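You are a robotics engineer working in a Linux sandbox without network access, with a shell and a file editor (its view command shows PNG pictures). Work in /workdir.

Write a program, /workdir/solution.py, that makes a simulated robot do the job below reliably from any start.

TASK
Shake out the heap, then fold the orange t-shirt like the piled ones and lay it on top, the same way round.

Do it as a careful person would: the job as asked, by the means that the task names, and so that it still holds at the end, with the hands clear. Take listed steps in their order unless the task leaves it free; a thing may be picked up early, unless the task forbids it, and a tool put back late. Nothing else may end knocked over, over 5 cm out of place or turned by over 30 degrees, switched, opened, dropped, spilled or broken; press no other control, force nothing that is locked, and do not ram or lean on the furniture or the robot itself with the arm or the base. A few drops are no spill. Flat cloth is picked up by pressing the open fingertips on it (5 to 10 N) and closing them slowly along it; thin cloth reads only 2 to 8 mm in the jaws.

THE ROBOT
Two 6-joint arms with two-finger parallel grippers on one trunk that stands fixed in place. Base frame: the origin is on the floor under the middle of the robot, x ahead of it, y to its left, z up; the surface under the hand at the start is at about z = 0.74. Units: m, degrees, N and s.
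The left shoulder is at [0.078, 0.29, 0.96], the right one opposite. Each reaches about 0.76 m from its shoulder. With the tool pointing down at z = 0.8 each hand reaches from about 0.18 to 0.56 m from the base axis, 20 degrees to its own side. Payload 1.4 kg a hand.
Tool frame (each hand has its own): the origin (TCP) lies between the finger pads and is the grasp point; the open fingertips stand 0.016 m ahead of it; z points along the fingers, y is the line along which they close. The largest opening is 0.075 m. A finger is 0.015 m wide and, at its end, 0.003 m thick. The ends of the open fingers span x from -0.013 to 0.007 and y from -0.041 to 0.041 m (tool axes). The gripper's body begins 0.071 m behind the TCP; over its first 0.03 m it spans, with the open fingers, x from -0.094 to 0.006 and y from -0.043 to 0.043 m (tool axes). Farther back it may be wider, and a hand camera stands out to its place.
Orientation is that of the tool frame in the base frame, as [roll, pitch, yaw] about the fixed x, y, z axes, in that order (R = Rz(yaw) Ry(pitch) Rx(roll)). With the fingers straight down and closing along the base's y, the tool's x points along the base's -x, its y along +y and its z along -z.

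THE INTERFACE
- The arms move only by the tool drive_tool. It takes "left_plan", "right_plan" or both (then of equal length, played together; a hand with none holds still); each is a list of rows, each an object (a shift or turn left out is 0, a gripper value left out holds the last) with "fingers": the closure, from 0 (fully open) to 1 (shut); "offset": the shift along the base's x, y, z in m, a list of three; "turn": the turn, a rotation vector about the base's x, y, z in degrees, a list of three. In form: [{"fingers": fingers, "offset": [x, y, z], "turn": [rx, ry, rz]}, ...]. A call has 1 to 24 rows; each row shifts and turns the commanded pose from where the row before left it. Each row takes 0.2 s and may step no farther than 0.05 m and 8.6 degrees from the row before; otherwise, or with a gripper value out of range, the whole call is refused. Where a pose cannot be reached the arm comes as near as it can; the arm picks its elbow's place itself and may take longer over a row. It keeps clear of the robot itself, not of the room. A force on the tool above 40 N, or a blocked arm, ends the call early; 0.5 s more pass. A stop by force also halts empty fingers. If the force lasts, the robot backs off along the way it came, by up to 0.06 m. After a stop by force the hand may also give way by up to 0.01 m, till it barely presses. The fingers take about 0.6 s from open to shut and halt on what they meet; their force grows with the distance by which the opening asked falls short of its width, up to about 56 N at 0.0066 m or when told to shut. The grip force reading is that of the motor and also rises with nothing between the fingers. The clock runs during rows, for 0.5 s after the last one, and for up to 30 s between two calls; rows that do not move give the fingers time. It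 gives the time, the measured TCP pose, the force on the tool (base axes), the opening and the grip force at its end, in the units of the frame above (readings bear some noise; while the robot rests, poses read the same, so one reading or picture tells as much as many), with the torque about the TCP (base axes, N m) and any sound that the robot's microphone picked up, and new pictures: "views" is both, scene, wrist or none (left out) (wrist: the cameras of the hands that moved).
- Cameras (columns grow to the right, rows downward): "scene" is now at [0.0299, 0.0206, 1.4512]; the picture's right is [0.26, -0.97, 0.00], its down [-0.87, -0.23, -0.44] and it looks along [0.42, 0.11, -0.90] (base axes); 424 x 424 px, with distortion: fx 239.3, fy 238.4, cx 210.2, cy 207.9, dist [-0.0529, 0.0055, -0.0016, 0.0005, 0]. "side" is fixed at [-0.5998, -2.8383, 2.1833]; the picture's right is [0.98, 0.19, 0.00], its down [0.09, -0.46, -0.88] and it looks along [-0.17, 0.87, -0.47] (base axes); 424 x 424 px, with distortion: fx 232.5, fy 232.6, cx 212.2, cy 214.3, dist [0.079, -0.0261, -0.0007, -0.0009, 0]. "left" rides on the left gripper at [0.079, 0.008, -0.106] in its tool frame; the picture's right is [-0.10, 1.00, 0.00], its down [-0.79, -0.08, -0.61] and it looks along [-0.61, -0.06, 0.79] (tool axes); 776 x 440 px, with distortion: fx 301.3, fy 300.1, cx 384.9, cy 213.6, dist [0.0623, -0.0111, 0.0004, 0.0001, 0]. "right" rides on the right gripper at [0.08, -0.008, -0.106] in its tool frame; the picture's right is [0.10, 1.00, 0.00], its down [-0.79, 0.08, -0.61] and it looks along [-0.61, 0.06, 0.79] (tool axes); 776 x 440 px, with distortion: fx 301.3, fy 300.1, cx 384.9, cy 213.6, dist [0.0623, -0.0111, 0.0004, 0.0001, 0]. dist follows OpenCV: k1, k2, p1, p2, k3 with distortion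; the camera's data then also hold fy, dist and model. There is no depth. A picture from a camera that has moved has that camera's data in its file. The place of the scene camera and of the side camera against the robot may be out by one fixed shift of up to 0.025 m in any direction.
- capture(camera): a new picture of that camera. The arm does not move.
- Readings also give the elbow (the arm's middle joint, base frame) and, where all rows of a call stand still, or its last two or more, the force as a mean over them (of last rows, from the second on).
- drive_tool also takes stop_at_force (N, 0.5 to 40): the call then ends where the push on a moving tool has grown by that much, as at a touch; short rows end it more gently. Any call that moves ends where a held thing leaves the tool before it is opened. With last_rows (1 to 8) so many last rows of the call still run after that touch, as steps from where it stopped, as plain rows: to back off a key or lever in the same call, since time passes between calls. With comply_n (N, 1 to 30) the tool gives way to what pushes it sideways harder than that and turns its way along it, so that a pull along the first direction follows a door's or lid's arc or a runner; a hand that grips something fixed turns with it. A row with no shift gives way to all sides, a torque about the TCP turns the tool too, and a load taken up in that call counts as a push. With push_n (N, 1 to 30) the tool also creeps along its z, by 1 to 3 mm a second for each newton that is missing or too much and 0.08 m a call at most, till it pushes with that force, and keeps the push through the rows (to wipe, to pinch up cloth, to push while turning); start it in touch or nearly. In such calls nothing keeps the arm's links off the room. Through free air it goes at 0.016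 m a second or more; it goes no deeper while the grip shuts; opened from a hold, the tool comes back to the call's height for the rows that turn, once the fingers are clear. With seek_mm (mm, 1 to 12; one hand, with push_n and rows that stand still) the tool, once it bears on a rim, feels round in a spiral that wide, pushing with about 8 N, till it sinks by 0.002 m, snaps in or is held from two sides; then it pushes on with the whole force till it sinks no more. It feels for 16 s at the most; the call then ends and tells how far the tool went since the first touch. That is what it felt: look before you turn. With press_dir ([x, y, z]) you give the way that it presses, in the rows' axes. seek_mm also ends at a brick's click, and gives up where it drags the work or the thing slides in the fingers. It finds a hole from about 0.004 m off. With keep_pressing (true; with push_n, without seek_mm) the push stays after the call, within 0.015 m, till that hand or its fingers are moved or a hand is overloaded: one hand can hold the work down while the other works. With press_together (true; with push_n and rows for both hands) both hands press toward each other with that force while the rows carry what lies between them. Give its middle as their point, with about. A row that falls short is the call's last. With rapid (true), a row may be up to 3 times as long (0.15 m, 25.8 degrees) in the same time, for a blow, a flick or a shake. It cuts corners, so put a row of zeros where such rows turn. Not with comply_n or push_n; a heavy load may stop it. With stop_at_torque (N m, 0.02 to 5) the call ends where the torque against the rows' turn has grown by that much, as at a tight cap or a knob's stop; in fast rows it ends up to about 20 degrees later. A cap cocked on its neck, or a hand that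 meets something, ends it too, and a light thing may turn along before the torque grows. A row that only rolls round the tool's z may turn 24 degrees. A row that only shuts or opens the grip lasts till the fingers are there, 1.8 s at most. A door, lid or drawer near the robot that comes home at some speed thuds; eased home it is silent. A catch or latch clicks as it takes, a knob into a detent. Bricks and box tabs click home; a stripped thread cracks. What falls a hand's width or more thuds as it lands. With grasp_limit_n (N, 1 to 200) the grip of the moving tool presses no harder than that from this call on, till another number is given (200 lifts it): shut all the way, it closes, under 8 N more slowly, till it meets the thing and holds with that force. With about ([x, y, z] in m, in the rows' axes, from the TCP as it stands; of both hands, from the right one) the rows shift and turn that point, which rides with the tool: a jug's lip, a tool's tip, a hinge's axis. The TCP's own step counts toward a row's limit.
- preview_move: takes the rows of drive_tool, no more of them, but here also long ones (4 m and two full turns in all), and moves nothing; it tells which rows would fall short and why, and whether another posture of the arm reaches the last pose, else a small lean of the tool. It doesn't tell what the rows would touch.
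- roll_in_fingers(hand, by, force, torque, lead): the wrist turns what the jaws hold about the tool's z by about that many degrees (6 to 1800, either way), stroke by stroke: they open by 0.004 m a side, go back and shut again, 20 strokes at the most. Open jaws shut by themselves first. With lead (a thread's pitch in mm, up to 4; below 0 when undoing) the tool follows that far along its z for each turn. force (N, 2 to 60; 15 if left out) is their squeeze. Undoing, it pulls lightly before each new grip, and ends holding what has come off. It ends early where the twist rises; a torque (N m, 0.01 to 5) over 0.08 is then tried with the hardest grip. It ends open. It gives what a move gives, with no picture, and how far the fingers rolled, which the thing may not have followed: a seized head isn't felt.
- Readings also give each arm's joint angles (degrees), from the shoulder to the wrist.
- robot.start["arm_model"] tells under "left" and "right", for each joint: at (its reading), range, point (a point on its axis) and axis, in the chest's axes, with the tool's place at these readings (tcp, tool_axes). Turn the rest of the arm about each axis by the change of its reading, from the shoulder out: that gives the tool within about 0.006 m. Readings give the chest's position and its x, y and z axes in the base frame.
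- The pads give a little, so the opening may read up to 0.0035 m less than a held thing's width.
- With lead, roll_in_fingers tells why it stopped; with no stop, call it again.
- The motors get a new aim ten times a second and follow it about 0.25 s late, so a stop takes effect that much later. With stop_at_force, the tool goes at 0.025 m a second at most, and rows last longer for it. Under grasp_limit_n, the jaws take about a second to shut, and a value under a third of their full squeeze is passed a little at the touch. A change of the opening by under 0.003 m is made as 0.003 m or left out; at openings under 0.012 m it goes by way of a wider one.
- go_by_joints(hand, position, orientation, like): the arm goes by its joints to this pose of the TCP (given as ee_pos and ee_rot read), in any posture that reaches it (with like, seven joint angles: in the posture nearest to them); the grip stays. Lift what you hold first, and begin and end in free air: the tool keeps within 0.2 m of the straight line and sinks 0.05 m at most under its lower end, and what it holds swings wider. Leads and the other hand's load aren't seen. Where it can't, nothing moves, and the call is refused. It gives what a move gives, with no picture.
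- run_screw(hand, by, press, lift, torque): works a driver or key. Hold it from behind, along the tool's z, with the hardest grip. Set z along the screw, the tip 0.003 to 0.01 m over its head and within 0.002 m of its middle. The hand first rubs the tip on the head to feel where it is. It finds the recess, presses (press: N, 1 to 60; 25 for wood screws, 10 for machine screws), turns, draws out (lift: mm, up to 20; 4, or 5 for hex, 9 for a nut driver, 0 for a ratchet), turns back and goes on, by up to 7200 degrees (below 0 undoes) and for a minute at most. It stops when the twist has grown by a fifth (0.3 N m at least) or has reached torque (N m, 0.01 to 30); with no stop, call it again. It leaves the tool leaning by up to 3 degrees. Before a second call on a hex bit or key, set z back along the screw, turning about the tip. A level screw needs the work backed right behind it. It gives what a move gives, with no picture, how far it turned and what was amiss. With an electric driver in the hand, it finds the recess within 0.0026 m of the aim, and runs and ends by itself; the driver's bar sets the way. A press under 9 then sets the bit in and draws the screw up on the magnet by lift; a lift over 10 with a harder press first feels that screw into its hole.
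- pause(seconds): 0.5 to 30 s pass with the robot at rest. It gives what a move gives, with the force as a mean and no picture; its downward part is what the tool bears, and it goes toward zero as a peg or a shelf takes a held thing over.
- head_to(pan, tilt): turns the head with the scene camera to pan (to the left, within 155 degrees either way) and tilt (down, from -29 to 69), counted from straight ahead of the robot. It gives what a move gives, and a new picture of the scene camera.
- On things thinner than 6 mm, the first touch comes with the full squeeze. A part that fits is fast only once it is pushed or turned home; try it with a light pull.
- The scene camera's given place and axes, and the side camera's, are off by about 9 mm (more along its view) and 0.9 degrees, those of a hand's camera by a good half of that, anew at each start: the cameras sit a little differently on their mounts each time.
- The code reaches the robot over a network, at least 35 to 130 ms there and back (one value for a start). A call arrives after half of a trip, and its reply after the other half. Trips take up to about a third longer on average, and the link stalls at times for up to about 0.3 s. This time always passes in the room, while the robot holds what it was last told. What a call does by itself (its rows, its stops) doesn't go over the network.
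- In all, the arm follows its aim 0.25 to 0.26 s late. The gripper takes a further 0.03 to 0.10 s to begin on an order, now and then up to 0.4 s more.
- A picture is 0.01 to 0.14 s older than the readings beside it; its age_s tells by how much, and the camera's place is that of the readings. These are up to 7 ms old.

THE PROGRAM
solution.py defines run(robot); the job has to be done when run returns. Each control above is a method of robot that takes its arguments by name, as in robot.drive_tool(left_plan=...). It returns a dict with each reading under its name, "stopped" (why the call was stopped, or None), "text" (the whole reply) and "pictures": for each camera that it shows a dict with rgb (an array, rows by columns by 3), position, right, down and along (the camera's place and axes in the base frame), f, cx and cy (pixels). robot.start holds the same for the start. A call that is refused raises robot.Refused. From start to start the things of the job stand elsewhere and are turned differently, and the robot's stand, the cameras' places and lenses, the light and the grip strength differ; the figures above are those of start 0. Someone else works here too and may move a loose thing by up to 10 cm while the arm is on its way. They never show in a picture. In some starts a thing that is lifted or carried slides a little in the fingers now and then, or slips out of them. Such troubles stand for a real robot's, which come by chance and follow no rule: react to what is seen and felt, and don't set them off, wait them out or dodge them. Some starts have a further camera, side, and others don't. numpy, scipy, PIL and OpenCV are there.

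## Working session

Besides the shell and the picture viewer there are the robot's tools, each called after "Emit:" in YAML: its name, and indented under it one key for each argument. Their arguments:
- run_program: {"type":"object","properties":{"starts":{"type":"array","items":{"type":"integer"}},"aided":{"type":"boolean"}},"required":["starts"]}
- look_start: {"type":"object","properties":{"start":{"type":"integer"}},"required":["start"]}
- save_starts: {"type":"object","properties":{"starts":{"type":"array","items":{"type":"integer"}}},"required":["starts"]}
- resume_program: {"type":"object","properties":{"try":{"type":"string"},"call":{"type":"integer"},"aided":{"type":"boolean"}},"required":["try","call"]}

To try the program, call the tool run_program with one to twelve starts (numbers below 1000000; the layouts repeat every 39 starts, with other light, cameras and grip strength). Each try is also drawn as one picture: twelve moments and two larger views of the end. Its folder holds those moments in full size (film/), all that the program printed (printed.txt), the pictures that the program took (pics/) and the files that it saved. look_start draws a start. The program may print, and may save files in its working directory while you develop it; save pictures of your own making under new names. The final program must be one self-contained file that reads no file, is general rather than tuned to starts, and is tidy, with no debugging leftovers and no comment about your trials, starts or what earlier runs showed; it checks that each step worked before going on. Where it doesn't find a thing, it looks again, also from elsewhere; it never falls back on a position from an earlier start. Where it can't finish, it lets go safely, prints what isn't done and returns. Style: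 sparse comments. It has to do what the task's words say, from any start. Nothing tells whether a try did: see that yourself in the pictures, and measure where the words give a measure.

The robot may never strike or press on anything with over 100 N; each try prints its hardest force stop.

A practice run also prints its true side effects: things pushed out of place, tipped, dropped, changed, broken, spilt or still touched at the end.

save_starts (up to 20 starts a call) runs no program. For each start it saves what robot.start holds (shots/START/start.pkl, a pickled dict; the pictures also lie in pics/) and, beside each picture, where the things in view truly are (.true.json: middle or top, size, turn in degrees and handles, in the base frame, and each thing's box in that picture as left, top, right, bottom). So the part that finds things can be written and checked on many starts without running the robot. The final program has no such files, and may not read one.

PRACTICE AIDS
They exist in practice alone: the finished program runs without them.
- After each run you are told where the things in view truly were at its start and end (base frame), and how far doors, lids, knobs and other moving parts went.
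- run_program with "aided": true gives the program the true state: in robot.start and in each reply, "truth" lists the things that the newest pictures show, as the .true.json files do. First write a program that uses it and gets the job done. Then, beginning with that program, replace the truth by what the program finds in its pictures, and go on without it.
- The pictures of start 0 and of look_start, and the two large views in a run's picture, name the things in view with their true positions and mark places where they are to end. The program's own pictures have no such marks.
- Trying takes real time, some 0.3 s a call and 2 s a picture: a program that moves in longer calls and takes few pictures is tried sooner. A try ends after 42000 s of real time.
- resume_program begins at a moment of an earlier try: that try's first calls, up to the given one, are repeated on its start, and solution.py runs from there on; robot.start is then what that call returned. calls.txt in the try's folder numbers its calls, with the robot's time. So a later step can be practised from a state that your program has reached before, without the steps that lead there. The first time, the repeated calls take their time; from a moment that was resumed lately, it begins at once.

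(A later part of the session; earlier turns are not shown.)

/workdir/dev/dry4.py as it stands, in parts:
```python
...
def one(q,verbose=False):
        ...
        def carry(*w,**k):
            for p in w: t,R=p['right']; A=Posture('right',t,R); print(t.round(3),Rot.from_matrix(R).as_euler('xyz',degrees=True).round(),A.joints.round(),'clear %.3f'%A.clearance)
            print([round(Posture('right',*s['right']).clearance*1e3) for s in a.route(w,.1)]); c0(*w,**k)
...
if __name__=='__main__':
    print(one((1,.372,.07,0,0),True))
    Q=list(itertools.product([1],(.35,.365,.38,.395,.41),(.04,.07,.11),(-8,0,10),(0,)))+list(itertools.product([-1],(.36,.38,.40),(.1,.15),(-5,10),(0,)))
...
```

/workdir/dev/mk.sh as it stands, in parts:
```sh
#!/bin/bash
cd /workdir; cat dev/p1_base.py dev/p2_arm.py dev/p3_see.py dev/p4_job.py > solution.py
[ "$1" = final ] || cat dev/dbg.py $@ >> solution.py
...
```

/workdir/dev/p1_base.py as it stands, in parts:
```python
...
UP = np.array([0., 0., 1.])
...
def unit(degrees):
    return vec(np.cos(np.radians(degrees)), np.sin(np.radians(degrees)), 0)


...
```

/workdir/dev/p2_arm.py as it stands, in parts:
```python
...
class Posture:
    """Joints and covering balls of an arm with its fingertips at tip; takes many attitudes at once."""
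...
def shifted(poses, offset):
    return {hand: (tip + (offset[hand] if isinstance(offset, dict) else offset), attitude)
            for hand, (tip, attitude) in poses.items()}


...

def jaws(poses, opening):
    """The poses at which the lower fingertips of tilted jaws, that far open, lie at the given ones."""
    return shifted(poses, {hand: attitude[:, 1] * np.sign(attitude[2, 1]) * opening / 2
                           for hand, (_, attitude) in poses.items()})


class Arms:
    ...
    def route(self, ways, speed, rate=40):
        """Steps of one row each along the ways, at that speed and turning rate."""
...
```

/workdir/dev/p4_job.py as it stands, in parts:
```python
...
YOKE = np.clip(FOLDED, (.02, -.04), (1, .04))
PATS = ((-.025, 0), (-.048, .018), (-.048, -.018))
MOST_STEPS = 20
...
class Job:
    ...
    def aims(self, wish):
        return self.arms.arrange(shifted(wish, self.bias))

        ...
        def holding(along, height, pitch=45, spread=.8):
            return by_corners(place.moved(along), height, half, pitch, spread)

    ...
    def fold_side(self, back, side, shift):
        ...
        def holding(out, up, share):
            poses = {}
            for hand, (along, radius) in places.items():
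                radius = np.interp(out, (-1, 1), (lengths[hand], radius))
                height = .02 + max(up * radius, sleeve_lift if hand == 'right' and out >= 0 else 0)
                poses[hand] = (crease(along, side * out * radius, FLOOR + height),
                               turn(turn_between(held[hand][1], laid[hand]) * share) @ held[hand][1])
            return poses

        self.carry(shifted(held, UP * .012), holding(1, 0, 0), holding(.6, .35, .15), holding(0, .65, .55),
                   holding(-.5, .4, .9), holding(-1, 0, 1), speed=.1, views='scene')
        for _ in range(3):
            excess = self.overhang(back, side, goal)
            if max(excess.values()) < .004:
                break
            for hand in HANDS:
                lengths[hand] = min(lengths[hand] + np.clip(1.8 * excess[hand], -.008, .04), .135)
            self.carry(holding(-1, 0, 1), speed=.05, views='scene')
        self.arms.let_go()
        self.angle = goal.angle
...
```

```bash
cd /workdir; cat dev/p3_see.py; cat dev/dry.py; cat dev/fin.py
```

```text
# ---------------------------------------------------------------- sight

def outline(corners, z, step=.005):
    """Points along a closed line of (along, across) corners, and the normals on its left."""
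    points, normals = [], []
    for a, b in zip(corners, np.roll(corners, -1, 0)):
        length = np.linalg.norm(b - a)
        count = max(1, int(length / step))
        points += [[*(a + (b - a) * (i + .5) / count), z] for i in range(count)]
        normals += [vec(a[1] - b[1], b[0] - a[0], 0) / length] * count
    return np.array(points), np.array(normals)


def joined(*outlines):
    return tuple(np.vstack(parts) for parts in zip(*outlines))


# The shirt's frame has its origin in the star on the chest.
HEM, NECK, COLLAR, HALF_WIDTH = -.219, .125, .141, .135
HALF = [(HEM, .135), (-.015, .135), (-.03, .169), (.045, .216), (.103, .113), (.13, .056), (.141, .047),
        (.129, .025)]
SHIRT = np.array(HALF + [(NECK, 0)] + [(a, -b) for a, b in HALF[::-1]])
BACK = SHIRT * (-1, 1)
HALVED = np.maximum(BACK, (-1, -.08))
STAR = np.array([unit(36 * i)[:2] * (.016 if i % 2 else .04) for i in range(10)])
FOLDED = np.array([(-.083, .062), (-.072, .068), (-.022, .077), (.048, .079), (.066, .075), (.079, .054),
                   (.089, .048), (.083, .03), (.079, 0), (.081, -.02), (.088, -.037), (.078, -.043),
                   (.075, -.062), (.066, -.073), (.05, -.079), (-.064, -.075), (-.077, -.066),
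                   (-.083, -.04), (-.087, 0)])
FLAT_EDGES = joined(outline(SHIRT, TABLE + .004), outline(STAR, TABLE + .007))
PILE_EDGES = outline(FOLDED, PILE_TOP - .01)
NEAR_EDGES = tuple(part[PILE_EDGES[0][:, 0] < -.065] for part in PILE_EDGES)
# A colour is its strong channel, its weak one and the least log ratio of the two.
ORANGE, TEAL = (0, 2, .48), (1, 0, .37)
TABLE_COLOUR = vec(.9, 1, .885)
CELL = .002
GRID = np.stack(np.meshgrid(np.arange(.05, .81, CELL), np.arange(-.64, .6, CELL), [0.], indexing='ij'),
                -1)[:, :, 0]
# The ways in which the shirt can lie.
HEAP, FACE_UP, FACE_DOWN, ONE_SIDE_IN, STRIP, PACKET, PILED = range(7)


class View:
    """A picture with its camera."""

    def __init__(self, picture, cast=1.):
        self.position = np.array(picture['position'], float)
        self.axes = np.array([picture[key] for key in ('right', 'down', 'along')], float).T
        self.focal = vec(picture['f'], picture.get('fy', picture['f']))
        self.centre = vec(picture['cx'], picture['cy'])
        self.lens = picture.get('dist', np.zeros(5))
        rgb = np.where(picture['rgb'] < 252, picture['rgb'] / cast, 255).clip(0, 255)
        self.rgb = cv2.GaussianBlur(rgb.astype(np.float32), (0, 0), .6) + 3

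    def moved(self, change, pivot):
        view, rotation = copy.copy(self), turn(change[3:])
        view.position = pivot + rotation @ (self.position - pivot) + change[:3]
        view.axes = rotation @ self.axes
        return view

    def project(self, points):
        seen = (points - self.position) @ self.axes
        x, y = np.moveaxis(seen[..., :2] / np.maximum(seen[..., 2:], 1e-3), -1, 0)
        k1, k2, p1, p2 = self.lens[:4]
        r = np.minimum(x * x + y * y, 3)
        gain = 1 + k1 * r + k2 * r * r
        return self.centre + self.focal * np.stack([x * gain + 2 * p1 * x * y + p2 * (r + 2 * x * x),
                                                    y * gain + 2 * p2 * x * y + p1 * (r + 2 * y * y)], -1)

    def sample(self, points):
        pixels = self.project(points).astype(np.float32)
        return cv2.remap(self.rgb, pixels, None, cv2.INTER_LINEAR, borderValue=(np.nan,) * 3)

    def tint(self, colour, points):
        """By how much the colour passes its test at the points, allowing for glare, and its chroma."""
        rgb = self.sample(points)
        strong, weak = rgb[..., colour[0]], rgb[..., colour[1]]
        return np.log(strong / weak) + np.clip(strong / 130 - 1.83, 0, 1) - colour[2], strong - weak

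    def cover(self, colour, z):
        """Over GRID at height z: 1 where the colour shows, -1 where another does, 0 where unseen."""
        return np.nan_to_num(np.sign(self.tint(colour, GRID + UP * z)[0]))

    def hide(self, balls):
        """Blanks what these balls of an arm may cover."""
        hidden = np.zeros(self.rgb.shape[:2], np.uint8)
        sizes = (RADII + .015) * self.focal[0] / ((balls - self.position) @ self.axes[:, 2])
        for centre, size in zip(self.project(balls), sizes):
            cv2.circle(hidden, centre.round().astype(int).tolist(), int(np.clip(size, 1, 200)), 1, -1)
        self.rgb[hidden > 0] = np.nan

    def ends(self, colour, points, normals, reach):
        """Where the colour ends along each normal: which were found, and how far out."""
        offsets = np.linspace(-reach, reach, 41)
        level, chroma = self.tint(colour, points[:, None] + normals[:, None] * offsets[:, None])
        width = int(np.clip(.05 / reach, 2, 8))
        crossing = (level[:, :-2 * width] > 0) & (level[:, 2 * width:] < 0)
        drop = np.where(crossing, np.nan_to_num(chroma[:, :-2 * width] - chroma[:, 2 * width:]), 0)
        middle = offsets[width:-width]
        best = middle[(drop * (1 - .5 * np.abs(middle) / reach)).argmax(1)]
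        weight = np.maximum(drop, 0) ** 2 * (np.abs(middle - best[:, None]) < .004)
        return drop.max(1) > 12, (weight @ middle) / (weight.sum(1) + 1e-9)

    def edges(self, colour, points, normals, reach):
        """The same ends in the picture: which were found, their pixels, the pixel normals."""
        found, offsets = self.ends(colour, points, normals, reach)
        spots = points + normals * offsets[:, None]
        pixels = self.project(spots)
        tangent = self.project(spots + np.cross(UP, normals) * 1e-3) - pixels
        return found, pixels[found], (tangent[:, ::-1] * vec(1, -1) / np.sqrt(dot(tangent, tangent)))[found]


def colour_cast(picture):
    """The gains of the camera's three channels, going by the pale table top."""
    rgb = View(picture).sample(GRID[100:330, 70:520] + UP * TABLE).reshape(-1, 3)
    pale = rgb[rgb.min(1) > np.maximum(.6 * rgb.max(1), 75)]
    return np.clip(np.median(pale / pale[:, 1:2], 0) / TABLE_COLOUR, .85, 1.18) if len(pale) > 5000 else 1.


class HandCamera:
    """A hand's camera, set right on its mount by the open fingertips that it shows."""

    def __init__(self, picture, tip, attitude, opening):
        view, ends, seen = View(picture), self.ends(tip, attitude, opening), []
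        for column, row in view.project(ends).round().astype(int):
            patch = view.rgb[row - 45:row + 45, column - 35:column + 35]
            behind, finger = np.median(patch[:8].reshape(-1, 3), 0), patch[-8:].reshape(-1, 3)
            finger = finger[np.argsort(finger.sum(1))[:100]].mean(0)
            dark = biggest((patch - (behind + finger) / 2) @ (behind - finger) < 0)
            top = dark.any(1).argmax()
            seen.append([column - 35 + np.nonzero(dark[top:top + 3])[1].mean(), row - 45 + top] if top
                        else [np.nan] * 2)
        self.shift, self.cast = np.zeros(3), colour_cast(picture)
        if np.isfinite(seen).all():
            fit = least_squares(lambda x: np.r_[(view.project(ends - attitude @ x * .005) - seen).ravel(), x],
                                np.zeros(3))
            if fit.cost < 15:
                self.shift = fit.x * .005

    @staticmethod
    def ends(tip, attitude, opening):
        return tip + np.outer([-1, 1], attitude[:, 1] * (opening / 2 + .0025)) + attitude[:, 0] * .004

    def view(self, picture, tip, attitude, opening):
        """The picture's view, with the gripper blanked."""
        view = View(picture, self.cast)
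        view.position += attitude @ self.shift
        rows, columns = np.indices(view.rgb.shape[:2])
        flare = 1.3 if opening > .02 else .85
        for (column, row), outward in zip(view.project(self.ends(tip, attitude, opening)), (-1, 1)):
            down, out = rows - row + 8, (columns - column) * outward
            view.rgb[(down > 120) | (down > 0) & (out > -12 - .15 * down) & (out < 10 + flare * down)] = np.nan
        return view


def biggest(mask):
    count, labels, stats, _ = cv2.connectedComponentsWithStats(mask.astype(np.uint8), connectivity=4)
    return labels == 1 + stats[1:, 4].argmax() if count > 1 else mask


def island(mask):
    """The biggest patch that does not run out over the border, as woodwork and floor do."""
    _, labels = cv2.connectedComponents(np.pad(mask, 1, constant_values=True).astype(np.uint8), connectivity=4)
    return biggest(mask & (labels != labels[0, 0])[1:-1, 1:-1])


def drawn(corners, frame):
    cells = (frame.world(np.c_[corners, np.zeros(len(corners))]) - GRID[0, 0])[:, 1::-1] / CELL
    mask = np.zeros(GRID.shape[:2], np.uint8)
    return cv2.fillPoly(mask, [np.round(cells * 16).astype(np.int32)], 1, shift=4) > 0


def overlap(a, b):
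    return (a & b).sum() / max((a | b).sum(), 1)


def adjust(views, things, reaches=(.02, .012, .008, .006), freedom=(.03, .03, 10)):
    """Fits cameras and things to the edges seen.

    views: (view, pivot, spread of its six errors); things: (colour, edges, frame).
    """
    def state(x):
        cameras, places = x[:6 * len(views)].reshape(-1, 6), x[6 * len(views):].reshape(-1, 3)
        return ([view.moved(c * spread, pivot) for (view, pivot, spread), c in zip(views, cameras)],
                [frame.moved(*(p * freedom)) for (_, _, frame), p in zip(things, places)])

    def misfit(x):
        cameras, frames = state(x)
        return np.concatenate([x] + [
            dot(cameras[i].project(frames[j].world(things[j][1][0][found])) - pixels, normals)[:, 0]
            * 200 / cameras[i].rgb.shape[1] for i, j, (found, pixels, normals) in matches])

    x = np.zeros(6 * len(views) + 3 * len(things))
    for reach in reaches:
        cameras, frames = state(x)
        matches = [(i, j, camera.edges(colour, frames[j].world(points), normals @ frames[j].axes, reach))
                   for i, camera in enumerate(cameras) for j, (colour, (points, normals), _) in enumerate(things)]
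        x = least_squares(misfit, x, loss='soft_l1', xtol=1e-3, max_nfev=12).x
    return state(x)


def locate(view, colour, edges, frame, reaches=(.02, .012, .008, .006)):
    return adjust([(view, view.position, np.zeros(6))], [(colour, edges, frame)], reaches)[1][0]


def silhouette(points, normals, eye, radius):
    """Where the eye sees a rounded edge end, without the far stretches that it only grazes."""
    rays = points - eye
    slant = dot(rays, normals) / -rays[:, 2:]
    keep = slant[:, 0] < 1
    return (points + normals * radius * (np.hypot(slant, 1) - 1))[keep], normals[keep]


def best_turn(mask, corners, middle):
    angle = max(range(-180, 180, 4), key=lambda a: overlap(mask, drawn(corners, Frame(*middle[:2], a))))
    return Frame(*middle[:2], angle)


def collar_shading(view, frame):
    """How uneven the pile's top looks where the frame puts the collar."""
    along, across = np.meshgrid(np.arange(.015, .066, .003), np.arange(-.036, .037, .003))
    shade = np.log(view.sample(frame.world(np.dstack([along, across, 0 * along + PILE_TOP]))).sum(-1))
    return np.nan_to_num(np.abs(cv2.Laplacian(cv2.GaussianBlur(shade, (0, 0), 1), -1))[2:-2, 2:-2]).mean()


def find_pile(view):
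    top = biggest(view.cover(TEAL, PILE_TOP - .01) > 0)
    if not .018 < top.sum() * CELL ** 2 < .032:
        return None
    rough = best_turn(top, FOLDED, GRID[top].mean(0))
    rough = max((rough.moved(angle=angle) for angle in (0, 90, 180, -90)), key=lambda f: collar_shading(view, f))
    pile = locate(view, TEAL, PILE_EDGES, rough)
    return Frame(pile.x, pile.y, (pile.angle + 180) % 360 - 180)


def find_star(view, pile):
    """Where the star of the shirt on the pile lies in the pile's frame, or None if its far half does not show."""
    z = PILE_TOP + .031
    rgb, orange = view.sample(GRID + UP * z), (view.cover(ORANGE, z) > 0) & drawn(1.2 * FOLDED, pile)
    if not orange.any():
        return None
    seen = np.where(orange, -1., rgb.min(-1) > .5 * np.median(rgb[orange, 0]))

    def pattern(frame):
        return (2. * drawn(.95 * STAR, frame) - drawn(1.4 * STAR, frame)) * (frame.local(GRID)[..., 0] > -.004)

    star = pile(0, 0) + offset_between(pattern(pile), seen)
    found = pattern(Frame(*star[:2], pile.angle))
    return pile.local(star)[:2] if seen[found > 0].mean() - seen[found < 0].mean() > .35 else None


def shoulder_slope(view, pile, middle):
    """How steeply the far edge of the shirt on the pile rises toward the right, or None if it does not show."""
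    across = np.linspace(-.055, .055, 21)
    points = np.array([pile(.075, middle + b, PILE_TOP + .016) for b in across])
    found, offsets = view.ends(ORANGE, points, points * 0 + pile.axes[0], .045)
    return -theilslopes(offsets[found], across[found])[0] if found.sum() > 10 else None


class Shirt:
    """What a view shows of the shirt on the table."""

    def __init__(self, view):
        # The smaller its outline, the more layers it has and the higher its edges lie.
        area = island(view.cover(ORANGE, TABLE + .007) > 0).sum() * CELL ** 2
        self.view, self.rise = view, .013 if area < .035 else .005 if area < .056 else 0
        self.cloth = island(view.cover(ORANGE, TABLE + .007 + self.rise) > 0)
        self.mask = binary_fill_holes(self.cloth)
        self.area = self.mask.sum() * CELL ** 2
        star = biggest(self.mask & ~self.cloth)
        self.star = GRID[star].mean(0) if .0009 < star.sum() * CELL ** 2 < .004 else None

    def state(self, angle):
        """How it lies, if a folded body is turned nearly by angle."""
        if self.star is not None:
            return FACE_UP if self.spread() else HEAP
        if not self.rise:
            back = self.face_down()
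            if self.edge(back, .16, 1) - self.edge(back, .16, -1) > .22:
                return FACE_DOWN if overlap(self.mask, drawn(BACK, back)) > .72 else HEAP
            return ONE_SIDE_IN if overlap(self.mask, drawn(HALVED, self.half_folded(angle))) > .72 else HEAP
        _, length, width = self.box(angle)
        if self.area < .85 * 4 * length * width or not .05 < width < .095:
            return HEAP
        return STRIP if length > .145 else PACKET if .07 < length < .11 else HEAP

    def spread(self):
        """Its frame if it lies open with the front up and the collar away from the robot."""
        if self.star is None:
            return None
        frame = locate(self.view, ORANGE, FLAT_EDGES, best_turn(self.mask, SHIRT, self.star))
        return frame if overlap(self.mask, drawn(SHIRT, frame)) > .75 and abs(frame.angle) < 50 else None

    def face_down(self):
        """Its frame, with the first axis toward the hem, when the collar is toward the robot."""
        frames = [self.cover_by(BACK, angle) for angle in range(-19, 30, 3)]
        return self.refit(max(frames, key=lambda frame: overlap(self.mask, drawn(BACK, frame))))

    def half_folded(self, angle):
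        """The same frame, turned nearly by angle, when the right side is folded in."""
        return self.refit(self.cover_by(HALVED, angle), -1)

    def cover_by(self, corners, angle):
        """The frame at that angle in which these corners cover it best."""
        frame = Frame(.4, 0, angle)
        frame = Frame(*(frame(0, 0) + GRID[self.mask].mean(0) - GRID[drawn(corners, frame)].mean(0))[:2], angle)
        return Frame(*(frame(0, 0) + offset_between(drawn(corners, frame) * 1., self.mask * 1.))[:2], angle)

    def refit(self, back, folded=0):
        """The frame of the face-down shirt, fitted to its body's edges except on the folded side."""
        points, normals = outline(SHIRT, TABLE + .004)
        keep = (points[:, 0] > -.19) & (np.abs(points[:, 1]) < .136) & (-points[:, 1] * folded < .06)
        return locate(self.view, ORANGE, (points[keep], normals[keep]), back.moved(angle=180)).moved(angle=-180)

    def changed(self, view):
        """The share of its area by which a later view differs, apart from a margin along its outline."""
        cover = view.cover(ORANGE, TABLE + .007 + self.rise)
        gone = (cover < 0) & (distance_transform_edt(self.cloth) > 5)
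        come = island(cover > 0) & (distance_transform_edt(~self.mask) > 5)
        return max(gone.sum(), come.sum()) / self.mask.sum()

    def rim(self):
        """The points and normals of its outline."""
        contours, _ = cv2.findContours(self.mask.astype(np.uint8), cv2.RETR_EXTERNAL, cv2.CHAIN_APPROX_NONE)
        corners = cv2.approxPolyDP(max(contours, key=len), 1, True)[::-1, 0]
        points, normals = outline(GRID[corners[:, 1], corners[:, 0], :2], TABLE + .004 + self.rise)
        return points + normals * CELL / 2, normals

    def align(self, view, tip):
        """The view of a hand with a fingertip on the table at tip, moved to agree with this one, and how well."""
        drop = UP * (TABLE + .002 - tip[2])
        view, tip = view.moved(np.r_[drop, 0, 0, 0], tip), tip + drop
        near = view.cover(ORANGE, TABLE + .004 + self.rise) * (np.linalg.norm(GRID[..., :2] - tip[:2], axis=-1) < .08)
        shift = -offset_between(self.mask * 2. - 1, near)
        rim = self.rim()
        if self.rise:
            rim = silhouette(*rim, view.position + shift, .6 * self.rise)
        view = adjust([(view.moved(np.r_[shift, 0, 0, 0], tip), tip + shift, vec(.01, .01, .001, 4, 4, 4))],
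                      [(ORANGE, rim, Frame(0, 0, 0))], (.03, .025, .02, .012, .008), 0)[0][0]
        seen = np.isfinite(view.sample(rim[0] + rim[1] * vec(-.006, .006)[:, None, None])).all((0, 2))
        return view, view.edges(ORANGE, *rim, .006)[0][seen].mean() if seen.any() else 0

    def corners(self, bearing):
        """The frame midway between two grips that lie far out at that bearing to each side, and half their distance."""
        points, normals = self.rim()
        spots = (points - normals * .012)[::2]
        ahead, across, _ = np.moveaxis(spots[:, None] - spots, -1, 0)
        beyond = np.abs(spots[:, 0] - spots[:, 0].clip(.27, .62))
        left, right = (spots @ unit(side * bearing) - 5 * beyond for side in (1, -1))
        score = left[:, None] + right - (np.abs(ahead) > .45 * across) - (across < .08) - (across > .28)
        left, right = spots[list(np.unravel_index(score.argmax(), score.shape))]
        x, y, _ = left - right
        return Frame(*(left + right)[:2] / 2, np.degrees(np.arctan2(-x, y))), max(np.hypot(x, y) / 2, .045)

    def follow(self, view, back, side, expected):
        """Where the frame back has gone in a later view, going by the outline of the side left lying."""
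        points, normals = self.rim()
        points, normals = back.local(points), normals @ back.axes.T
        keep = side * points[:, 1] < np.where(points[:, 0] < -.1, .03, -.02)
        return locate(view, ORANGE, (points[keep], normals[keep]), expected, (.03, .02, .012, .008))

    def cuff(self, back, side):
        """The outermost point of a sleeve."""
        cells = back.local(GRID[self.mask])[:, :2]
        cells = cells[cells[:, 0] < .03]
        return cells[side * cells[:, 1] >= np.percentile(side * cells[:, 1], 99.7)].mean(0)

    def shoulder(self, back, side, widest, inset):
        """A place that far inside the upper seam of a sleeve, as far out as the sleeve allows."""
        across = side * min(widest, abs(self.cuff(back, side)[1]) - .017)
        return vec(self.reach(back, across, -1) + .004 + inset * .87, across - side * inset * .5)

    def edge(self, frame, along, side):
        """How far the cloth goes to that side at this place on the first axis."""
        return self.reach(frame.moved(angle=90), -along, side)

    def reach(self, frame, across, sign):
        """How far the cloth goes toward the collar (sign 1) or the hem (sign -1) on that line."""
        cells = frame.local(GRID[self.mask])
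        along = cells[np.abs(cells[:, 1] - across) < .008, 0] * sign
        return sign * np.percentile(along, 99.5) if len(along) else 0.

    def box(self, angle):
        """The middle of the folded shirt, turned nearly by angle, with its half length and half width."""
        cells = GRID[self.mask]
        frame = Frame(*cells.mean(0)[:2], angle)
        for _ in range(3):
            local = frame.local(cells)
            stations = np.linspace(*np.percentile(local[:, 0], [12, 85]), 9)
            sides = np.array([np.percentile(local[np.abs(local[:, 0] - a) < .006, 1], [0, 100]) for a in stations])
            slope, across = np.polyfit(stations, sides.mean(1), 1)
            ends = np.percentile(local[np.abs(local[:, 1]) < .06, 0], [.3, 99.7])
            frame = frame.moved(ends.mean(), across, np.degrees(slope))
        return frame, np.ptp(ends) / 2, np.diff(sides).mean() / 2


def offset_between(first, second, reach=35):
    """How far the second cover of GRID puts a thing from where the first one does."""
    score = cv2.matchTemplate(first.astype(np.float32), second[reach:-reach, reach:-reach].astype(np.float32),
                              cv2.TM_CCORR)
    shifts = reach - np.stack(np.indices(score.shape), -1).reshape(-1, 2)
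    return np.r_[shifts[(score.ravel() - .3 * dot(shifts, shifts)[:, 0]).argmax()] * CELL, 0]

import sys,os,pickle,json,numpy as np,traceback
from scipy.spatial.transform import Rotation as Rot
exec(''.join(open(f'/workdir/dev/{n}.py').read() for n in('p1_base','p2_arm','p3_see','p4_job')))
def tf(T):
    o=[t for t in T if 'orange' in t['name']][0]; c=np.array(o['own_corners']); hem=c[:2].mean(0); d=o['neck']-hem; a=np.degrees(np.arctan2(d[1],d[0]))
    p=[t for t in T if 'teal' in t['name']][0]
    return Frame(*hem[:2],a).moved(.219),Frame(*p['centre'][:2],p['yaw']+90)
Job.standing=lambda s,h:(vec(*s.wish[h][0][:2],s.arms.pose(h)[0][2]),s.wish[h][1])
d0=Job.set_down
def sd(s,w,*a): r=d0x(s,w,*a); s.bias=dict.fromkeys(HANDS,np.zeros(3)); return r
def d0x(s,w,*a): s.wish={h:(p[0]*vec(1,1,0)+UP*(.743+abs(p[1][2,1])*a[0]/2),p[1]) for h,p in w.items()}; return d0(s,w,*a)
Job.set_down=sd
class Fake:
    class Refused(Exception): pass
    def __init__(s,n):
        s.start=pickle.load(open(f'/workdir/shots/{n%39}/start.pkl','rb'))
        s.truth=json.load(open(f'/workdir/shots/{n%39}/pics/000_scene.true.json'))['things']
        s.r=dict(s.start,stopped=None,text=''); s.stats={}; s.pile=None
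        s.p={h:np.array(s.r[h+'_ee_pos']) for h in HANDS}
        s.R={h:Rot.from_euler('xyz',s.r[h+'_ee_rot'],degrees=True) for h in s.p}
    def drive_tool(s,left_plan=None,right_plan=None,rapid=False,**k):
        s.r=dict(s.r); st=traceback.extract_stack(); fr=[f for f in st if f.filename=='<string>']
        tag='%s:%d>%s'%(fr[0].name,fr[0].lineno,fr[1].name if len(fr)>2 else '')
        for i in range(len(left_plan or right_plan)):
            A={}
            for h,pl in(('left',left_plan),('right',right_plan)):
                if pl:
                    row=pl[i]; m=3 if rapid else 1
                    if np.linalg.norm(row['offset'])>.05*m or np.linalg.norm(row['turn'])>8.6*m: print('REFUSED',tag,row)
                    s.p[h]=s.p[h]+row['offset']; s.R[h]=Rot.from_rotvec(row['turn'],degrees=True)*s.R[h]
                    if 'fingers' in row: s.r[h+'_finger_gap']=round(max(.007,.075*(1-row['fingers'])),4)
                R=s.R[h].as_matrix(); tip=s.p[h]+TIP*R[:,2]; A[h]=a=Posture(h,tip,R)
                tr=a.clearance
                s.note(tag,'slack'+h[0],a.slack,-2); s.note(tag,'trunk'+h[0],tr*1e3,4)
                if 'travel' in [f.name for f in fr]: s.note(tag,'z'+h[0],(tip[2]-(.82 if np.linalg.norm(s.pile.local(tip)[:2])<.16 else .75))*1e3,8)
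                p=s.p[h].copy(); p[2]=max(p[2],.743-.016*R[2,2])
                s.r[h+'_ee_pos']=p.tolist(); s.r[h+'_ee_rot']=s.R[h].as_euler('xyz',degrees=True).tolist(); s.r[h+'_force']=[0,0,7]
            if os.environ.get('V') and min(a.slack for a in A.values())<-2: print(tag,{h:(s.p[h].round(3),a.joints.round()) for h,a in A.items() if a.slack<-2})
            s.note(tag,'gap',gaps(A['left'].balls[None],A['right'].balls[None])[0,0]*1e3,25)
        s.r['time']+=.5+.2*len(left_plan or right_plan)
        return s.r
    def note(s,tag,k,v,lim):
        if v<lim: d=s.stats.setdefault(tag,{}); d[k]=min(d.get(k,1e9),round(float(v)))
def dpeek(j):
    arms, held = j.arms, dict(j.arms.aim)
    upright = held['right'][0] + UP * .005, facing(j.pile.angle - 90, -32, 10)
    arms.carry(*arms.chain({**held, 'right': upright}), rest=1)
    tip,att=arms.aim['right']; cam=tip+att@vec(.08,-.008,-.122)
    if os.environ.get('P'): print('   pile %.2f %.2f %d cam'%(j.pile.x,j.pile.y,j.pile.angle),(j.pile.local(cam)*1e3).round(),'looks',(j.pile.axes@att@vec(-.61,.06,.79)).round(2),'turn %.0f left %.0f'%tuple(np.linalg.norm(turn_between(held[h][1],arms.aim[h][1])) for h in HANDS[::-1]))
    arms.carry(held)
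if __name__=='__main__':
  for n in (map(int,sys.argv[1:]) if sys.argv[1:] else range(20)):
    r=Fake(n); j=Job(r); S,j.pile=tf(r.truth); r.pile=j.pile; a=j.arms; a.pile=j.pile; arrange=a.arrange; j.bare_view=lambda:0
    a.park()
    a.travel(arrange({'left': (S(-.02, 0, .79), facing(S.angle, -10)),'right': (j.pile(0, 0, .83), facing(j.pile.angle, -10))})); a.go(arrange(shifted(a.aim,UP*.07)))
    def shape(c,f): sh=Shirt.__new__(Shirt); sh.mask=drawn(c,f); sh.rise=0; sh.changed=lambda v:0; sh.spread=sh.face_down=lambda:f; sh.half_folded=lambda a:f; j.shirt=sh
    shape(SHIRT,S)
    def look(): a.park(); shape(SHIRT,Frame(.51,(S.y+j.berth().y)/2,S.angle/3))
    j.look=look; j.overhang=lambda *a:dict(left=0,right=0); Q=[vec(.015,0,0),vec(-.015,.015*(-1)**n,.25*(-1)**(n//2))]; j.track_pile=lambda:0; find_pile=lambda v:None; j.landing=lambda:(dpeek(j),Q.pop())[1]
    j.shake_out(); a.park(); S=j.berth().moved(.03); shape(SHIRT*(-1,.9),S); j.smooth(); a.park(); S=Frame(.41,S.y,S.angle); rim=j.tray_rim(); shape(SHIRT*(-1,1),S)
    j.fold_right(); a.park(); G=S.moved(0,-max(S.y-max(rim+.15,np.clip(rim+.19,.055,.07)),0)); shape(SHIRT*(-1,1),G)
    j.fold_left(); a.park(); S=G.moved(0,max(rim+.165-G(-.08,0)[1],0)); shape(np.c_[-SHIRT[:,0]*.94-.008,SHIRT[:,1].clip(-.06,.06)],S)
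    j.fold_hem(); a.park(); shape(np.c_[(-SHIRT[:,0]).clip(-1,.045),SHIRT[:,1].clip(-.075,.075)],S); j.stack(); a.park(); j.pat(); a.park()
    print(n,'t %.0f'%(r.r['time']),r.stats)
# fin.py run starts... : end views of final-build runs
import sys,glob,json
exec(''.join(open('/workdir/dev/'+f).read() for f in ('p1_base.py','p2_arm.py','p3_see.py','p4_job.py')))
from PIL import Image
def load(f):
    p=json.load(open(f[:-4]+'.json')); p['rgb']=np.array(Image.open(f).convert('RGB')); return p
run=sys.argv[1]; tiles=[]
for s in sys.argv[2:]:
    d=f'/workdir/runs/{run}_start{s}'
    fs=sorted(glob.glob(d+'/pics/*_scene.png'))
    last=load(fs[-1]); v=View(last); v.rgb=last['rgb'].astype(np.float32)
    pile=None
    for f in fs[1:-2][::-1]:
        p=load(f)
        if np.allclose(p['along'],last['along'],atol=.01):
            w=View(p,colour_cast(last)); q=find_pile(w)
            if q and overlap(biggest(w.cover(TEAL,PILE_TOP-.01)>0),drawn(FOLDED,q))>.88: pile=q; break
    if pile is None: pile=find_pile(View(load(fs[2])))
    w=View(last,colour_cast(last)); m=binary_fill_holes(island((w.cover(ORANGE,PILE_TOP+.006)>0)&(w.cover(ORANGE,PILE_TOP+.016)>0))); c=pile.local(GRID[m])[:,:2]*1e3
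    lo,hi=np.percentile(c,[.2,99.8],axis=0); st=find_star(w,pile); rect=cv2.minAreaRect(c.astype(np.float32))
    print('%4s beyond near %3.0f far %3.0f right %3.0f left %3.0f | size %3.0f x %3.0f (176 x 158) fill %.2f turn %3.0f star %s'%(s,-87-lo[0],hi[0]-89,-79-lo[1],hi[1]-79,*(hi-lo),m.sum()*4/np.prod(hi-lo),(rect[2]+45)%90-45,None if st is None else (st*1e3).round()),open(d+'/printed.txt').read().replace('\n','; '))
    n=320; r=.13
    a,b=np.meshgrid(np.linspace(r,-r,n),np.linspace(r,-r,n),indexing='ij')
    px=v.project(pile.world(np.dstack([a,b,0*a+.815]))).astype(np.float32)
    im=np.clip(cv2.remap(v.rgb,px,None,cv2.INTER_CUBIC),0,255).astype(np.uint8)
    cv2.polylines(im,[np.round((r-FOLDED[:,::-1])/(2*r)*(n-1)).astype(np.int32)],True,(0,255,255),1)
    t=im; cv2.putText(t,s,(4,20),0,.7,(255,255,0),2); tiles.append(t)
while len(tiles)%4: tiles.append(tiles[0]*0)
Image.fromarray(np.vstack([np.hstack(tiles[i:i+4]) for i in range(0,len(tiles),4)])).save('/workdir/m.png')
```

```bash
cd /workdir; time python dev/dry4.py 2>&1 | tail -50
```

```text
[0.325 0.249 0.754] [-180.   41. -121.] [65. 60. 70.  8. -4.  5.] clear 0.064
[0.325 0.249 0.762] [-180.   41. -121.] [65. 60. 70. 10. -4.  5.] clear 0.063
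[0.321 0.203 0.794] [ 172.   45. -143.] [ 65.  45.  92.  -1. -11.  20.] clear 0.026
[0.316 0.148 0.813] [145.  14. 165.] [ 56.  35. 106.   2.   0.  67.] clear 0.022
[0.314 0.115 0.789] [153.  10. 135.] [ 59.  35. 106.  14. -15.  99.] clear 0.022
[0.312 0.094 0.762] [146.  -3. 128.] [ 55.  34. 125. -13.  -7. 106.] clear 0.023
[63, 62, 64, 58, 44, 32, 21, 14, 8, 4, 2, 8, 19, 21, 20, 20, 21, 22, 22, 23]
((1, 0.372, 0.07, 0, 0), {'slackl': 16, 'trunkl': 130, 'zl': 102, 'slackr': 4, 'trunkr': 2, 'zr': 92, 'gap': 29})
(1, 0.35, 0.04, -8, 0) {'trunkr': -7, 'gap': 31, 'slackr': 5, 'slackl': 16}
(1, 0.35, 0.04, 0, 0) {'trunkr': -12, 'gap': 33, 'slackr': 5, 'slackl': 16}
(1, 0.35, 0.04, 10, 0) {'trunkr': 1, 'gap': 35, 'slackr': 5, 'slackl': 16}
(1, 0.35, 0.07, -8, 0) {'trunkr': -10, 'gap': 28, 'slackr': 5, 'slackl': 16}
(1, 0.35, 0.07, 0, 0) {'trunkr': -10, 'gap': 36, 'slackr': 4, 'slackl': 16}
(1, 0.35, 0.07, 10, 0) {'trunkr': -10, 'gap': 34, 'slackr': 4, 'slackl': 16}
(1, 0.35, 0.11, -8, 0) {'trunkr': -7, 'gap': 32, 'slackr': 5, 'slackl': 16}
(1, 0.35, 0.11, 0, 0) {'trunkr': -10, 'gap': 33, 'slackr': 5, 'slackl': 16}
(1, 0.35, 0.11, 10, 0) {'trunkr': 7, 'gap': 34, 'slackr': 4, 'slackl': 16}
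(1, 0.365, 0.04, -8, 0) {'trunkr': 3, 'gap': 28, 'slackr': 4, 'slackl': 16}
(1, 0.365, 0.04, 0, 0) {'trunkr': -3, 'gap': 36, 'slackr': 4, 'slackl': 16}
(1, 0.365, 0.04, 10, 0) {'trunkr': -5, 'gap': 34, 'slackr': 5, 'slackl': 16}
(1, 0.365, 0.07, -8, 0) {'trunkr': 6, 'gap': 24, 'slackr': 5, 'slackl': 16}
(1, 0.365, 0.07, 0, 0) {'trunkr': 0, 'gap': 31, 'slackr': 4, 'slackl': 16}
(1, 0.365, 0.11, -8, 0) {'trunkr': -3, 'gap': 34, 'slackr': 5, 'slackl': 16}
(1, 0.365, 0.11, 0, 0) {'trunkr': -6, 'gap': 36, 'slackr': 5, 'slackl': 16}
(1, 0.365, 0.11, 10, 0) {'trunkr': -6, 'gap': 38, 'slackr': 5, 'slackl': 16}
(1, 0.38, 0.07, 10, 0) {'trunkr': 4, 'gap': 36, 'slackr': 5, 'slackl': 16}
(1, 0.38, 0.11, 0, 0) {'trunkr': 4, 'gap': 32, 'slackr': 5, 'slackl': 16}
(1, 0.38, 0.11, 10, 0) {'trunkr': 1, 'gap': 35, 'slackr': 5, 'slackl': 16}
(1, 0.395, 0.04, -8, 0) {'trunkr': 17, 'gap': 13, 'slackr': 6, 'slackl': 17}
(1, 0.395, 0.04, 0, 0) {'trunkr': 6, 'gap': 26, 'slackr': 5, 'slackl': 17}
(1, 0.395, 0.04, 10, 0) {'trunkr': 6, 'gap': 38, 'slackr': 5, 'slackl': 16}
(1, 0.41, 0.07, -8, 0) {'trunkr': 20, 'gap': 17, 'slackr': 5, 'slackl': 16}
(1, 0.41, 0.11, 10, 0) {'trunkr': 7, 'gap': 31, 'slackr': 5, 'slackl': 16}
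57
real	0m40.622s
user	1m3.981s
sys	0m11.197s
```

```bash
cd /workdir; python - <<'E'
s=open('dev/p4_job.py').read()
old="""        self.carry(shifted(held, UP * .012), holding(1, 0, 0), holding(.6, .35, .15), holding(0, .65, .55),
                   holding(-.5, .4, .9), holding(-1, 0, 1), speed=.1, views='scene')
"""
new="""        self.carry(shifted(held, UP * .012), *(holding(*stage) for stage in FOLD_STAGES), speed=.1, views='scene')
"""
assert old in s
s=s.replace(old,new).replace("PATS = (","FOLD_STAGES = ((1, 0, 0), (.6, .35, .15), (.3, .52, .35), (0, .65, .55), (-.5, .4, .9), (-1, 0, 1))\nPATS = (")
open('dev/p4_job.py','w').write(s)
E
time python dev/dry4.py 2>&1 | tail -40
```

```text
[0.325 0.249 0.754] [-180.   41. -121.] [65. 60. 70.  8. -4.  5.] clear 0.064
[0.325 0.249 0.762] [-180.   41. -121.] [65. 60. 70. 10. -4.  5.] clear 0.063
[0.321 0.203 0.794] [ 172.   45. -143.] [ 65.  45.  92.  -1. -11.  20.] clear 0.026
[0.318 0.173 0.806] [ 156.   35. -157.] [59. 40. 98.  1.  1. 29.] clear 0.024
[0.316 0.148 0.813] [145.  14. 165.] [ 56.  35. 106.   2.   0.  67.] clear 0.022
[0.314 0.115 0.789] [153.  10. 135.] [ 59.  35. 106.  14. -15.  99.] clear 0.022
[0.312 0.094 0.762] [146.  -3. 128.] [ 55.  34. 125. -13.  -7. 106.] clear 0.023
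[63, 62, 63, 60, 46, 34, 25, 24, 22, 14, 9, 9, 14, 22, 21, 20, 20, 21, 22, 22, 23]
((1, 0.372, 0.07, 0, 0), {'slackl': 16, 'trunkl': 130, 'zl': 102, 'slackr': 4, 'trunkr': 9, 'zr': 92, 'gap': 35})
(1, 0.35, 0.04, -8, 0) {'trunkr': -16, 'gap': 31, 'slackr': 5, 'slackl': 16}
(1, 0.35, 0.04, 10, 0) {'trunkr': 1, 'gap': 30, 'slackr': 5, 'slackl': 16}
(1, 0.35, 0.07, -8, 0) {'trunkr': -9, 'gap': 28, 'slackr': 5, 'slackl': 16}
(1, 0.35, 0.07, 0, 0) {'trunkr': -13, 'gap': 37, 'slackr': 4, 'slackl': 16}
(1, 0.35, 0.07, 10, 0) {'trunkr': 2, 'gap': 33, 'slackr': 4, 'slackl': 16}
(1, 0.35, 0.11, -8, 0) {'trunkr': -7, 'gap': 32, 'slackr': 5, 'slackl': 16}
(1, 0.35, 0.11, 0, 0) {'trunkr': -9, 'gap': 34, 'slackr': 5, 'slackl': 16}
(1, 0.35, 0.11, 10, 0) {'trunkr': -2, 'gap': 36, 'slackr': 4, 'slackl': 16}
(1, 0.365, 0.04, -8, 0) {'trunkr': 1, 'gap': 35, 'slackr': 4, 'slackl': 16}
(1, 0.365, 0.04, 0, 0) {'trunkr': -1, 'gap': 36, 'slackr': 4, 'slackl': 16}
(1, 0.365, 0.07, -8, 0) {'trunkr': 5, 'gap': 35, 'slackr': 5, 'slackl': 16}
(1, 0.365, 0.07, 0, 0) {'trunkr': 1, 'gap': 33, 'slackr': 4, 'slackl': 16}
(1, 0.365, 0.07, 10, 0) {'trunkr': 6, 'gap': 36, 'slackr': 4, 'slackl': 16}
(1, 0.365, 0.11, -8, 0) {'trunkr': 2, 'gap': 34, 'slackr': 5, 'slackl': 16}
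(1, 0.365, 0.11, 0, 0) {'trunkr': -7, 'gap': 36, 'slackr': 5, 'slackl': 16}
(1, 0.365, 0.11, 10, 0) {'trunkr': -2, 'gap': 38, 'slackr': 5, 'slackl': 16}
(1, 0.38, 0.11, 0, 0) {'trunkr': 4, 'gap': 35, 'slackr': 5, 'slackl': 16}
(1, 0.38, 0.11, 10, 0) {'trunkr': 6, 'gap': 35, 'slackr': 5, 'slackl': 16}
(1, 0.395, 0.04, 0, 0) {'trunkr': 6, 'gap': 26, 'slackr': 5, 'slackl': 17}
(1, 0.395, 0.04, 10, 0) {'trunkr': 6, 'gap': 38, 'slackr': 5, 'slackl': 16}
(1, 0.41, 0.07, -8, 0) {'trunkr': 20, 'gap': 17, 'slackr': 5, 'slackl': 16}
(1, 0.41, 0.11, 10, 0) {'trunkr': 7, 'gap': 31, 'slackr': 5, 'slackl': 16}
57
real	0m40.484s
user	1m5.417s
sys	0m11.012s
```

```bash
cd /workdir; python - <<'E'
s=open('dev/p4_job.py').read()
old="""        self.carry(shifted(held, UP * .012), *(holding(*stage) for stage in FOLD_STAGES), speed=.1, views='scene')
"""
new="""        ways = [self.aims(wish) for wish in (shifted(held, UP * .012), *(holding(*stage) for stage in FOLD_STAGES))]
        self.arms.carry(*map(clear_of_trunk, self.arms.route(ways, .03)), speed=.1, views='scene')
"""
assert old in s
s=s.replace(old,new)
open('dev/p4_job.py','w').write(s)
s=open('dev/p2_arm.py').read()
old="def jaws(poses, opening):"
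new='''def clear_of_trunk(poses):
    """The poses, each moved as far ahead as its hand needs to clear the trunk."""
    for _ in range(10):
        poses = shifted(poses, {hand: unit(0) * np.clip(.014 - Posture(hand, *pose).clearance, 0, .004)
                                for hand, pose in poses.items()})
    return poses


'''+old
s=s.replace(old,new)
open('dev/p2_arm.py','w').write(s)
s=open('dev/dry4.py').read()
s=s.replace("print(one((1,.372,.07,0,0),True))","print(one((1,.355,.07,0,0),True))")
open('dev/dry4.py','w').write(s)
E
time python dev/dry4.py 2>&1 | tail -70
```

```text
[0.296 0.226 0.708] [-178.   29. -121.] [67. 68. 61. 23. -6.  7.] clear 0.043
[0.297 0.229 0.713] [-178.   30. -121.] [67. 67. 61. 23. -5.  7.] clear 0.043
[0.298 0.231 0.718] [-179.   30. -121.] [67. 67. 61. 22. -5.  7.] clear 0.043
[0.3   0.234 0.723] [-179.   31. -121.] [67. 66. 61. 22. -5.  7.] clear 0.043
[0.301 0.236 0.729] [-179.   31. -121.] [67. 66. 61. 22. -5.  7.] clear 0.043
[0.302 0.239 0.734] [-179.   32. -121.] [67. 65. 61. 22. -5.  7.] clear 0.044
[0.303 0.242 0.739] [-179.   33. -121.] [67. 65. 61. 22. -5.  7.] clear 0.045
[0.304 0.244 0.744] [-180.   33. -121.] [67. 64. 61. 22. -5.  7.] clear 0.046
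[0.306 0.247 0.749] [-180.   34. -121.] [67. 64. 61. 22. -5.  7.] clear 0.047
[0.307 0.249 0.755] [-180.   35. -121.] [67. 64. 60. 22. -5.  7.] clear 0.048
[0.307 0.249 0.761] [-180.   35. -121.] [67. 63. 60. 22. -5.  7.] clear 0.048
[0.306 0.245 0.765] [ 179.   36. -123.] [66. 61. 64. 20. -4.  7.] clear 0.046
[0.306 0.24  0.768] [ 178.   37. -125.] [66. 58. 69. 16. -4.  9.] clear 0.043
[0.306 0.236 0.771] [ 176.   38. -127.] [66. 56. 73. 13. -4. 10.] clear 0.040
[0.305 0.231 0.775] [ 175.   39. -129.] [65. 54. 78. 10. -3. 11.] clear 0.038
[0.305 0.226 0.778] [ 173.   40. -131.] [65. 51. 81.  7. -3. 12.] clear 0.035
[0.304 0.221 0.782] [ 171.   41. -133.] [65. 49. 85.  4. -3. 14.] clear 0.032
[0.304 0.216 0.785] [ 169.   42. -135.] [64. 48. 89.  1. -3. 15.] clear 0.030
[0.304 0.211 0.788] [ 168.   43. -138.] [64. 46. 92. -2. -3. 16.] clear 0.027
[0.303 0.206 0.792] [ 166.   43. -140.] [64. 44. 95. -5. -3. 17.] clear 0.024
[0.303 0.201 0.795] [ 163.   43. -143.] [63. 43. 97. -6. -2. 19.] clear 0.022
[0.302 0.196 0.797] [ 160.   41. -146.] [62. 42. 98. -5.  1. 21.] clear 0.021
[0.302 0.19  0.799] [ 157.   39. -149.] [61. 41. 98. -3.  3. 23.] clear 0.021
[0.301 0.185 0.802] [ 154.   36. -151.] [60. 41. 99. -2.  6. 24.] clear 0.021
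[0.301 0.179 0.804] [ 152.   34. -153.] [58. 40. 99. -1.  8. 26.] clear 0.021
[0.3   0.174 0.806] [ 150.   31. -155.] [57. 39. 99.  0. 11. 28.] clear 0.021
[0.303 0.169 0.807] [ 148.   27. -163.] [ 57.  39. 100.   1.   9.  35.] clear 0.014
[0.31  0.164 0.808] [ 147.   24. -170.] [ 56.  38. 100.   2.   8.  42.] clear 0.014
[0.311 0.16  0.81 ] [ 146.   20. -177.] [ 56.  37. 101.   3.   6.  49.] clear 0.014
[0.303 0.155 0.811] [146.  16. 176.] [ 56.  36. 103.   4.   4.  57.] clear 0.014
[0.299 0.15  0.812] [146.  13. 169.] [ 57.  35. 105.   5.   2.  65.] clear 0.021
[0.298 0.145 0.811] [146.  10. 163.] [ 57.  34. 107.   5.   1.  71.] clear 0.025
[0.298 0.141 0.807] [146.   9. 159.] [ 57.  33. 109.   2.   0.  75.] clear 0.023
[0.297 0.136 0.804] [145.   7. 155.] [ 57.  33. 112.   0.  -1.  79.] clear 0.022
[0.297 0.131 0.8  ] [145.   5. 151.] [ 57.  32. 114.  -1.  -2.  83.] clear 0.022
[0.297 0.126 0.797] [145.   4. 147.] [ 57.  32. 116.  -3.  -3.  87.] clear 0.021
[0.296 0.121 0.793] [145.   2. 143.] [ 57.  31. 118.  -5.  -4.  92.] clear 0.021
[0.296 0.117 0.789] [145.   1. 139.] [ 57.  31. 120.  -6.  -5.  96.] clear 0.021
[0.295 0.113 0.785] [146.  -0. 137.] [ 57.  31. 121.  -5.  -5.  99.] clear 0.021
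[0.295 0.109 0.781] [148.  -1. 135.] [ 57.  32. 120.  -4.  -5. 101.] clear 0.021
[0.295 0.105 0.776] [149.  -2. 133.] [ 57.  32. 120.  -2.  -5. 102.] clear 0.021
[0.295 0.101 0.771] [151.  -2. 131.] [ 57.  33. 119.  -0.  -5. 104.] clear 0.022
[0.294 0.098 0.767] [153.  -3. 129.] [ 56.  33. 119.   1.  -5. 106.] clear 0.023
[0.294 0.094 0.762] [155.  -3. 128.] [ 56.  34. 118.   3.  -5. 108.] clear 0.025
[43, 44, 48, 43, 35, 26, 21, 21, 19, 14, 13, 13, 15, 22, 24, 22, 21, 21, 21, 25]
((1, 0.355, 0.07, 0, 0), {'slackl': 16, 'trunkl': 130, 'zl': 102, 'slackr': 4, 'trunkr': 13, 'zr': 98, 'gap': 25})
(1, 0.35, 0.04, -8, 0) {'trunkr': 13, 'gap': 16, 'slackr': 5, 'slackl': 16}
(1, 0.35, 0.07, -8, 0) {'trunkr': 14, 'gap': 18, 'slackr': 5, 'slackl': 16}
(1, 0.35, 0.07, 0, 0) {'trunkr': 13, 'gap': 18, 'slackr': 4, 'slackl': 16}
(1, 0.35, 0.11, -8, 0) {'trunkr': 13, 'gap': 17, 'slackr': 5, 'slackl': 16}
(1, 0.35, 0.11, 0, 0) {'trunkr': 14, 'gap': 12, 'slackr': 5, 'slackl': 16}
(1, 0.365, 0.11, 0, 0) {'trunkr': 13, 'gap': 19, 'slackr': 5, 'slackl': 16}
(1, 0.41, 0.07, -8, 0) {'trunkr': 20, 'gap': 17, 'slackr': 5, 'slackl': 16}
57
real	0m48.703s
user	1m17.618s
sys	0m13.039s
```

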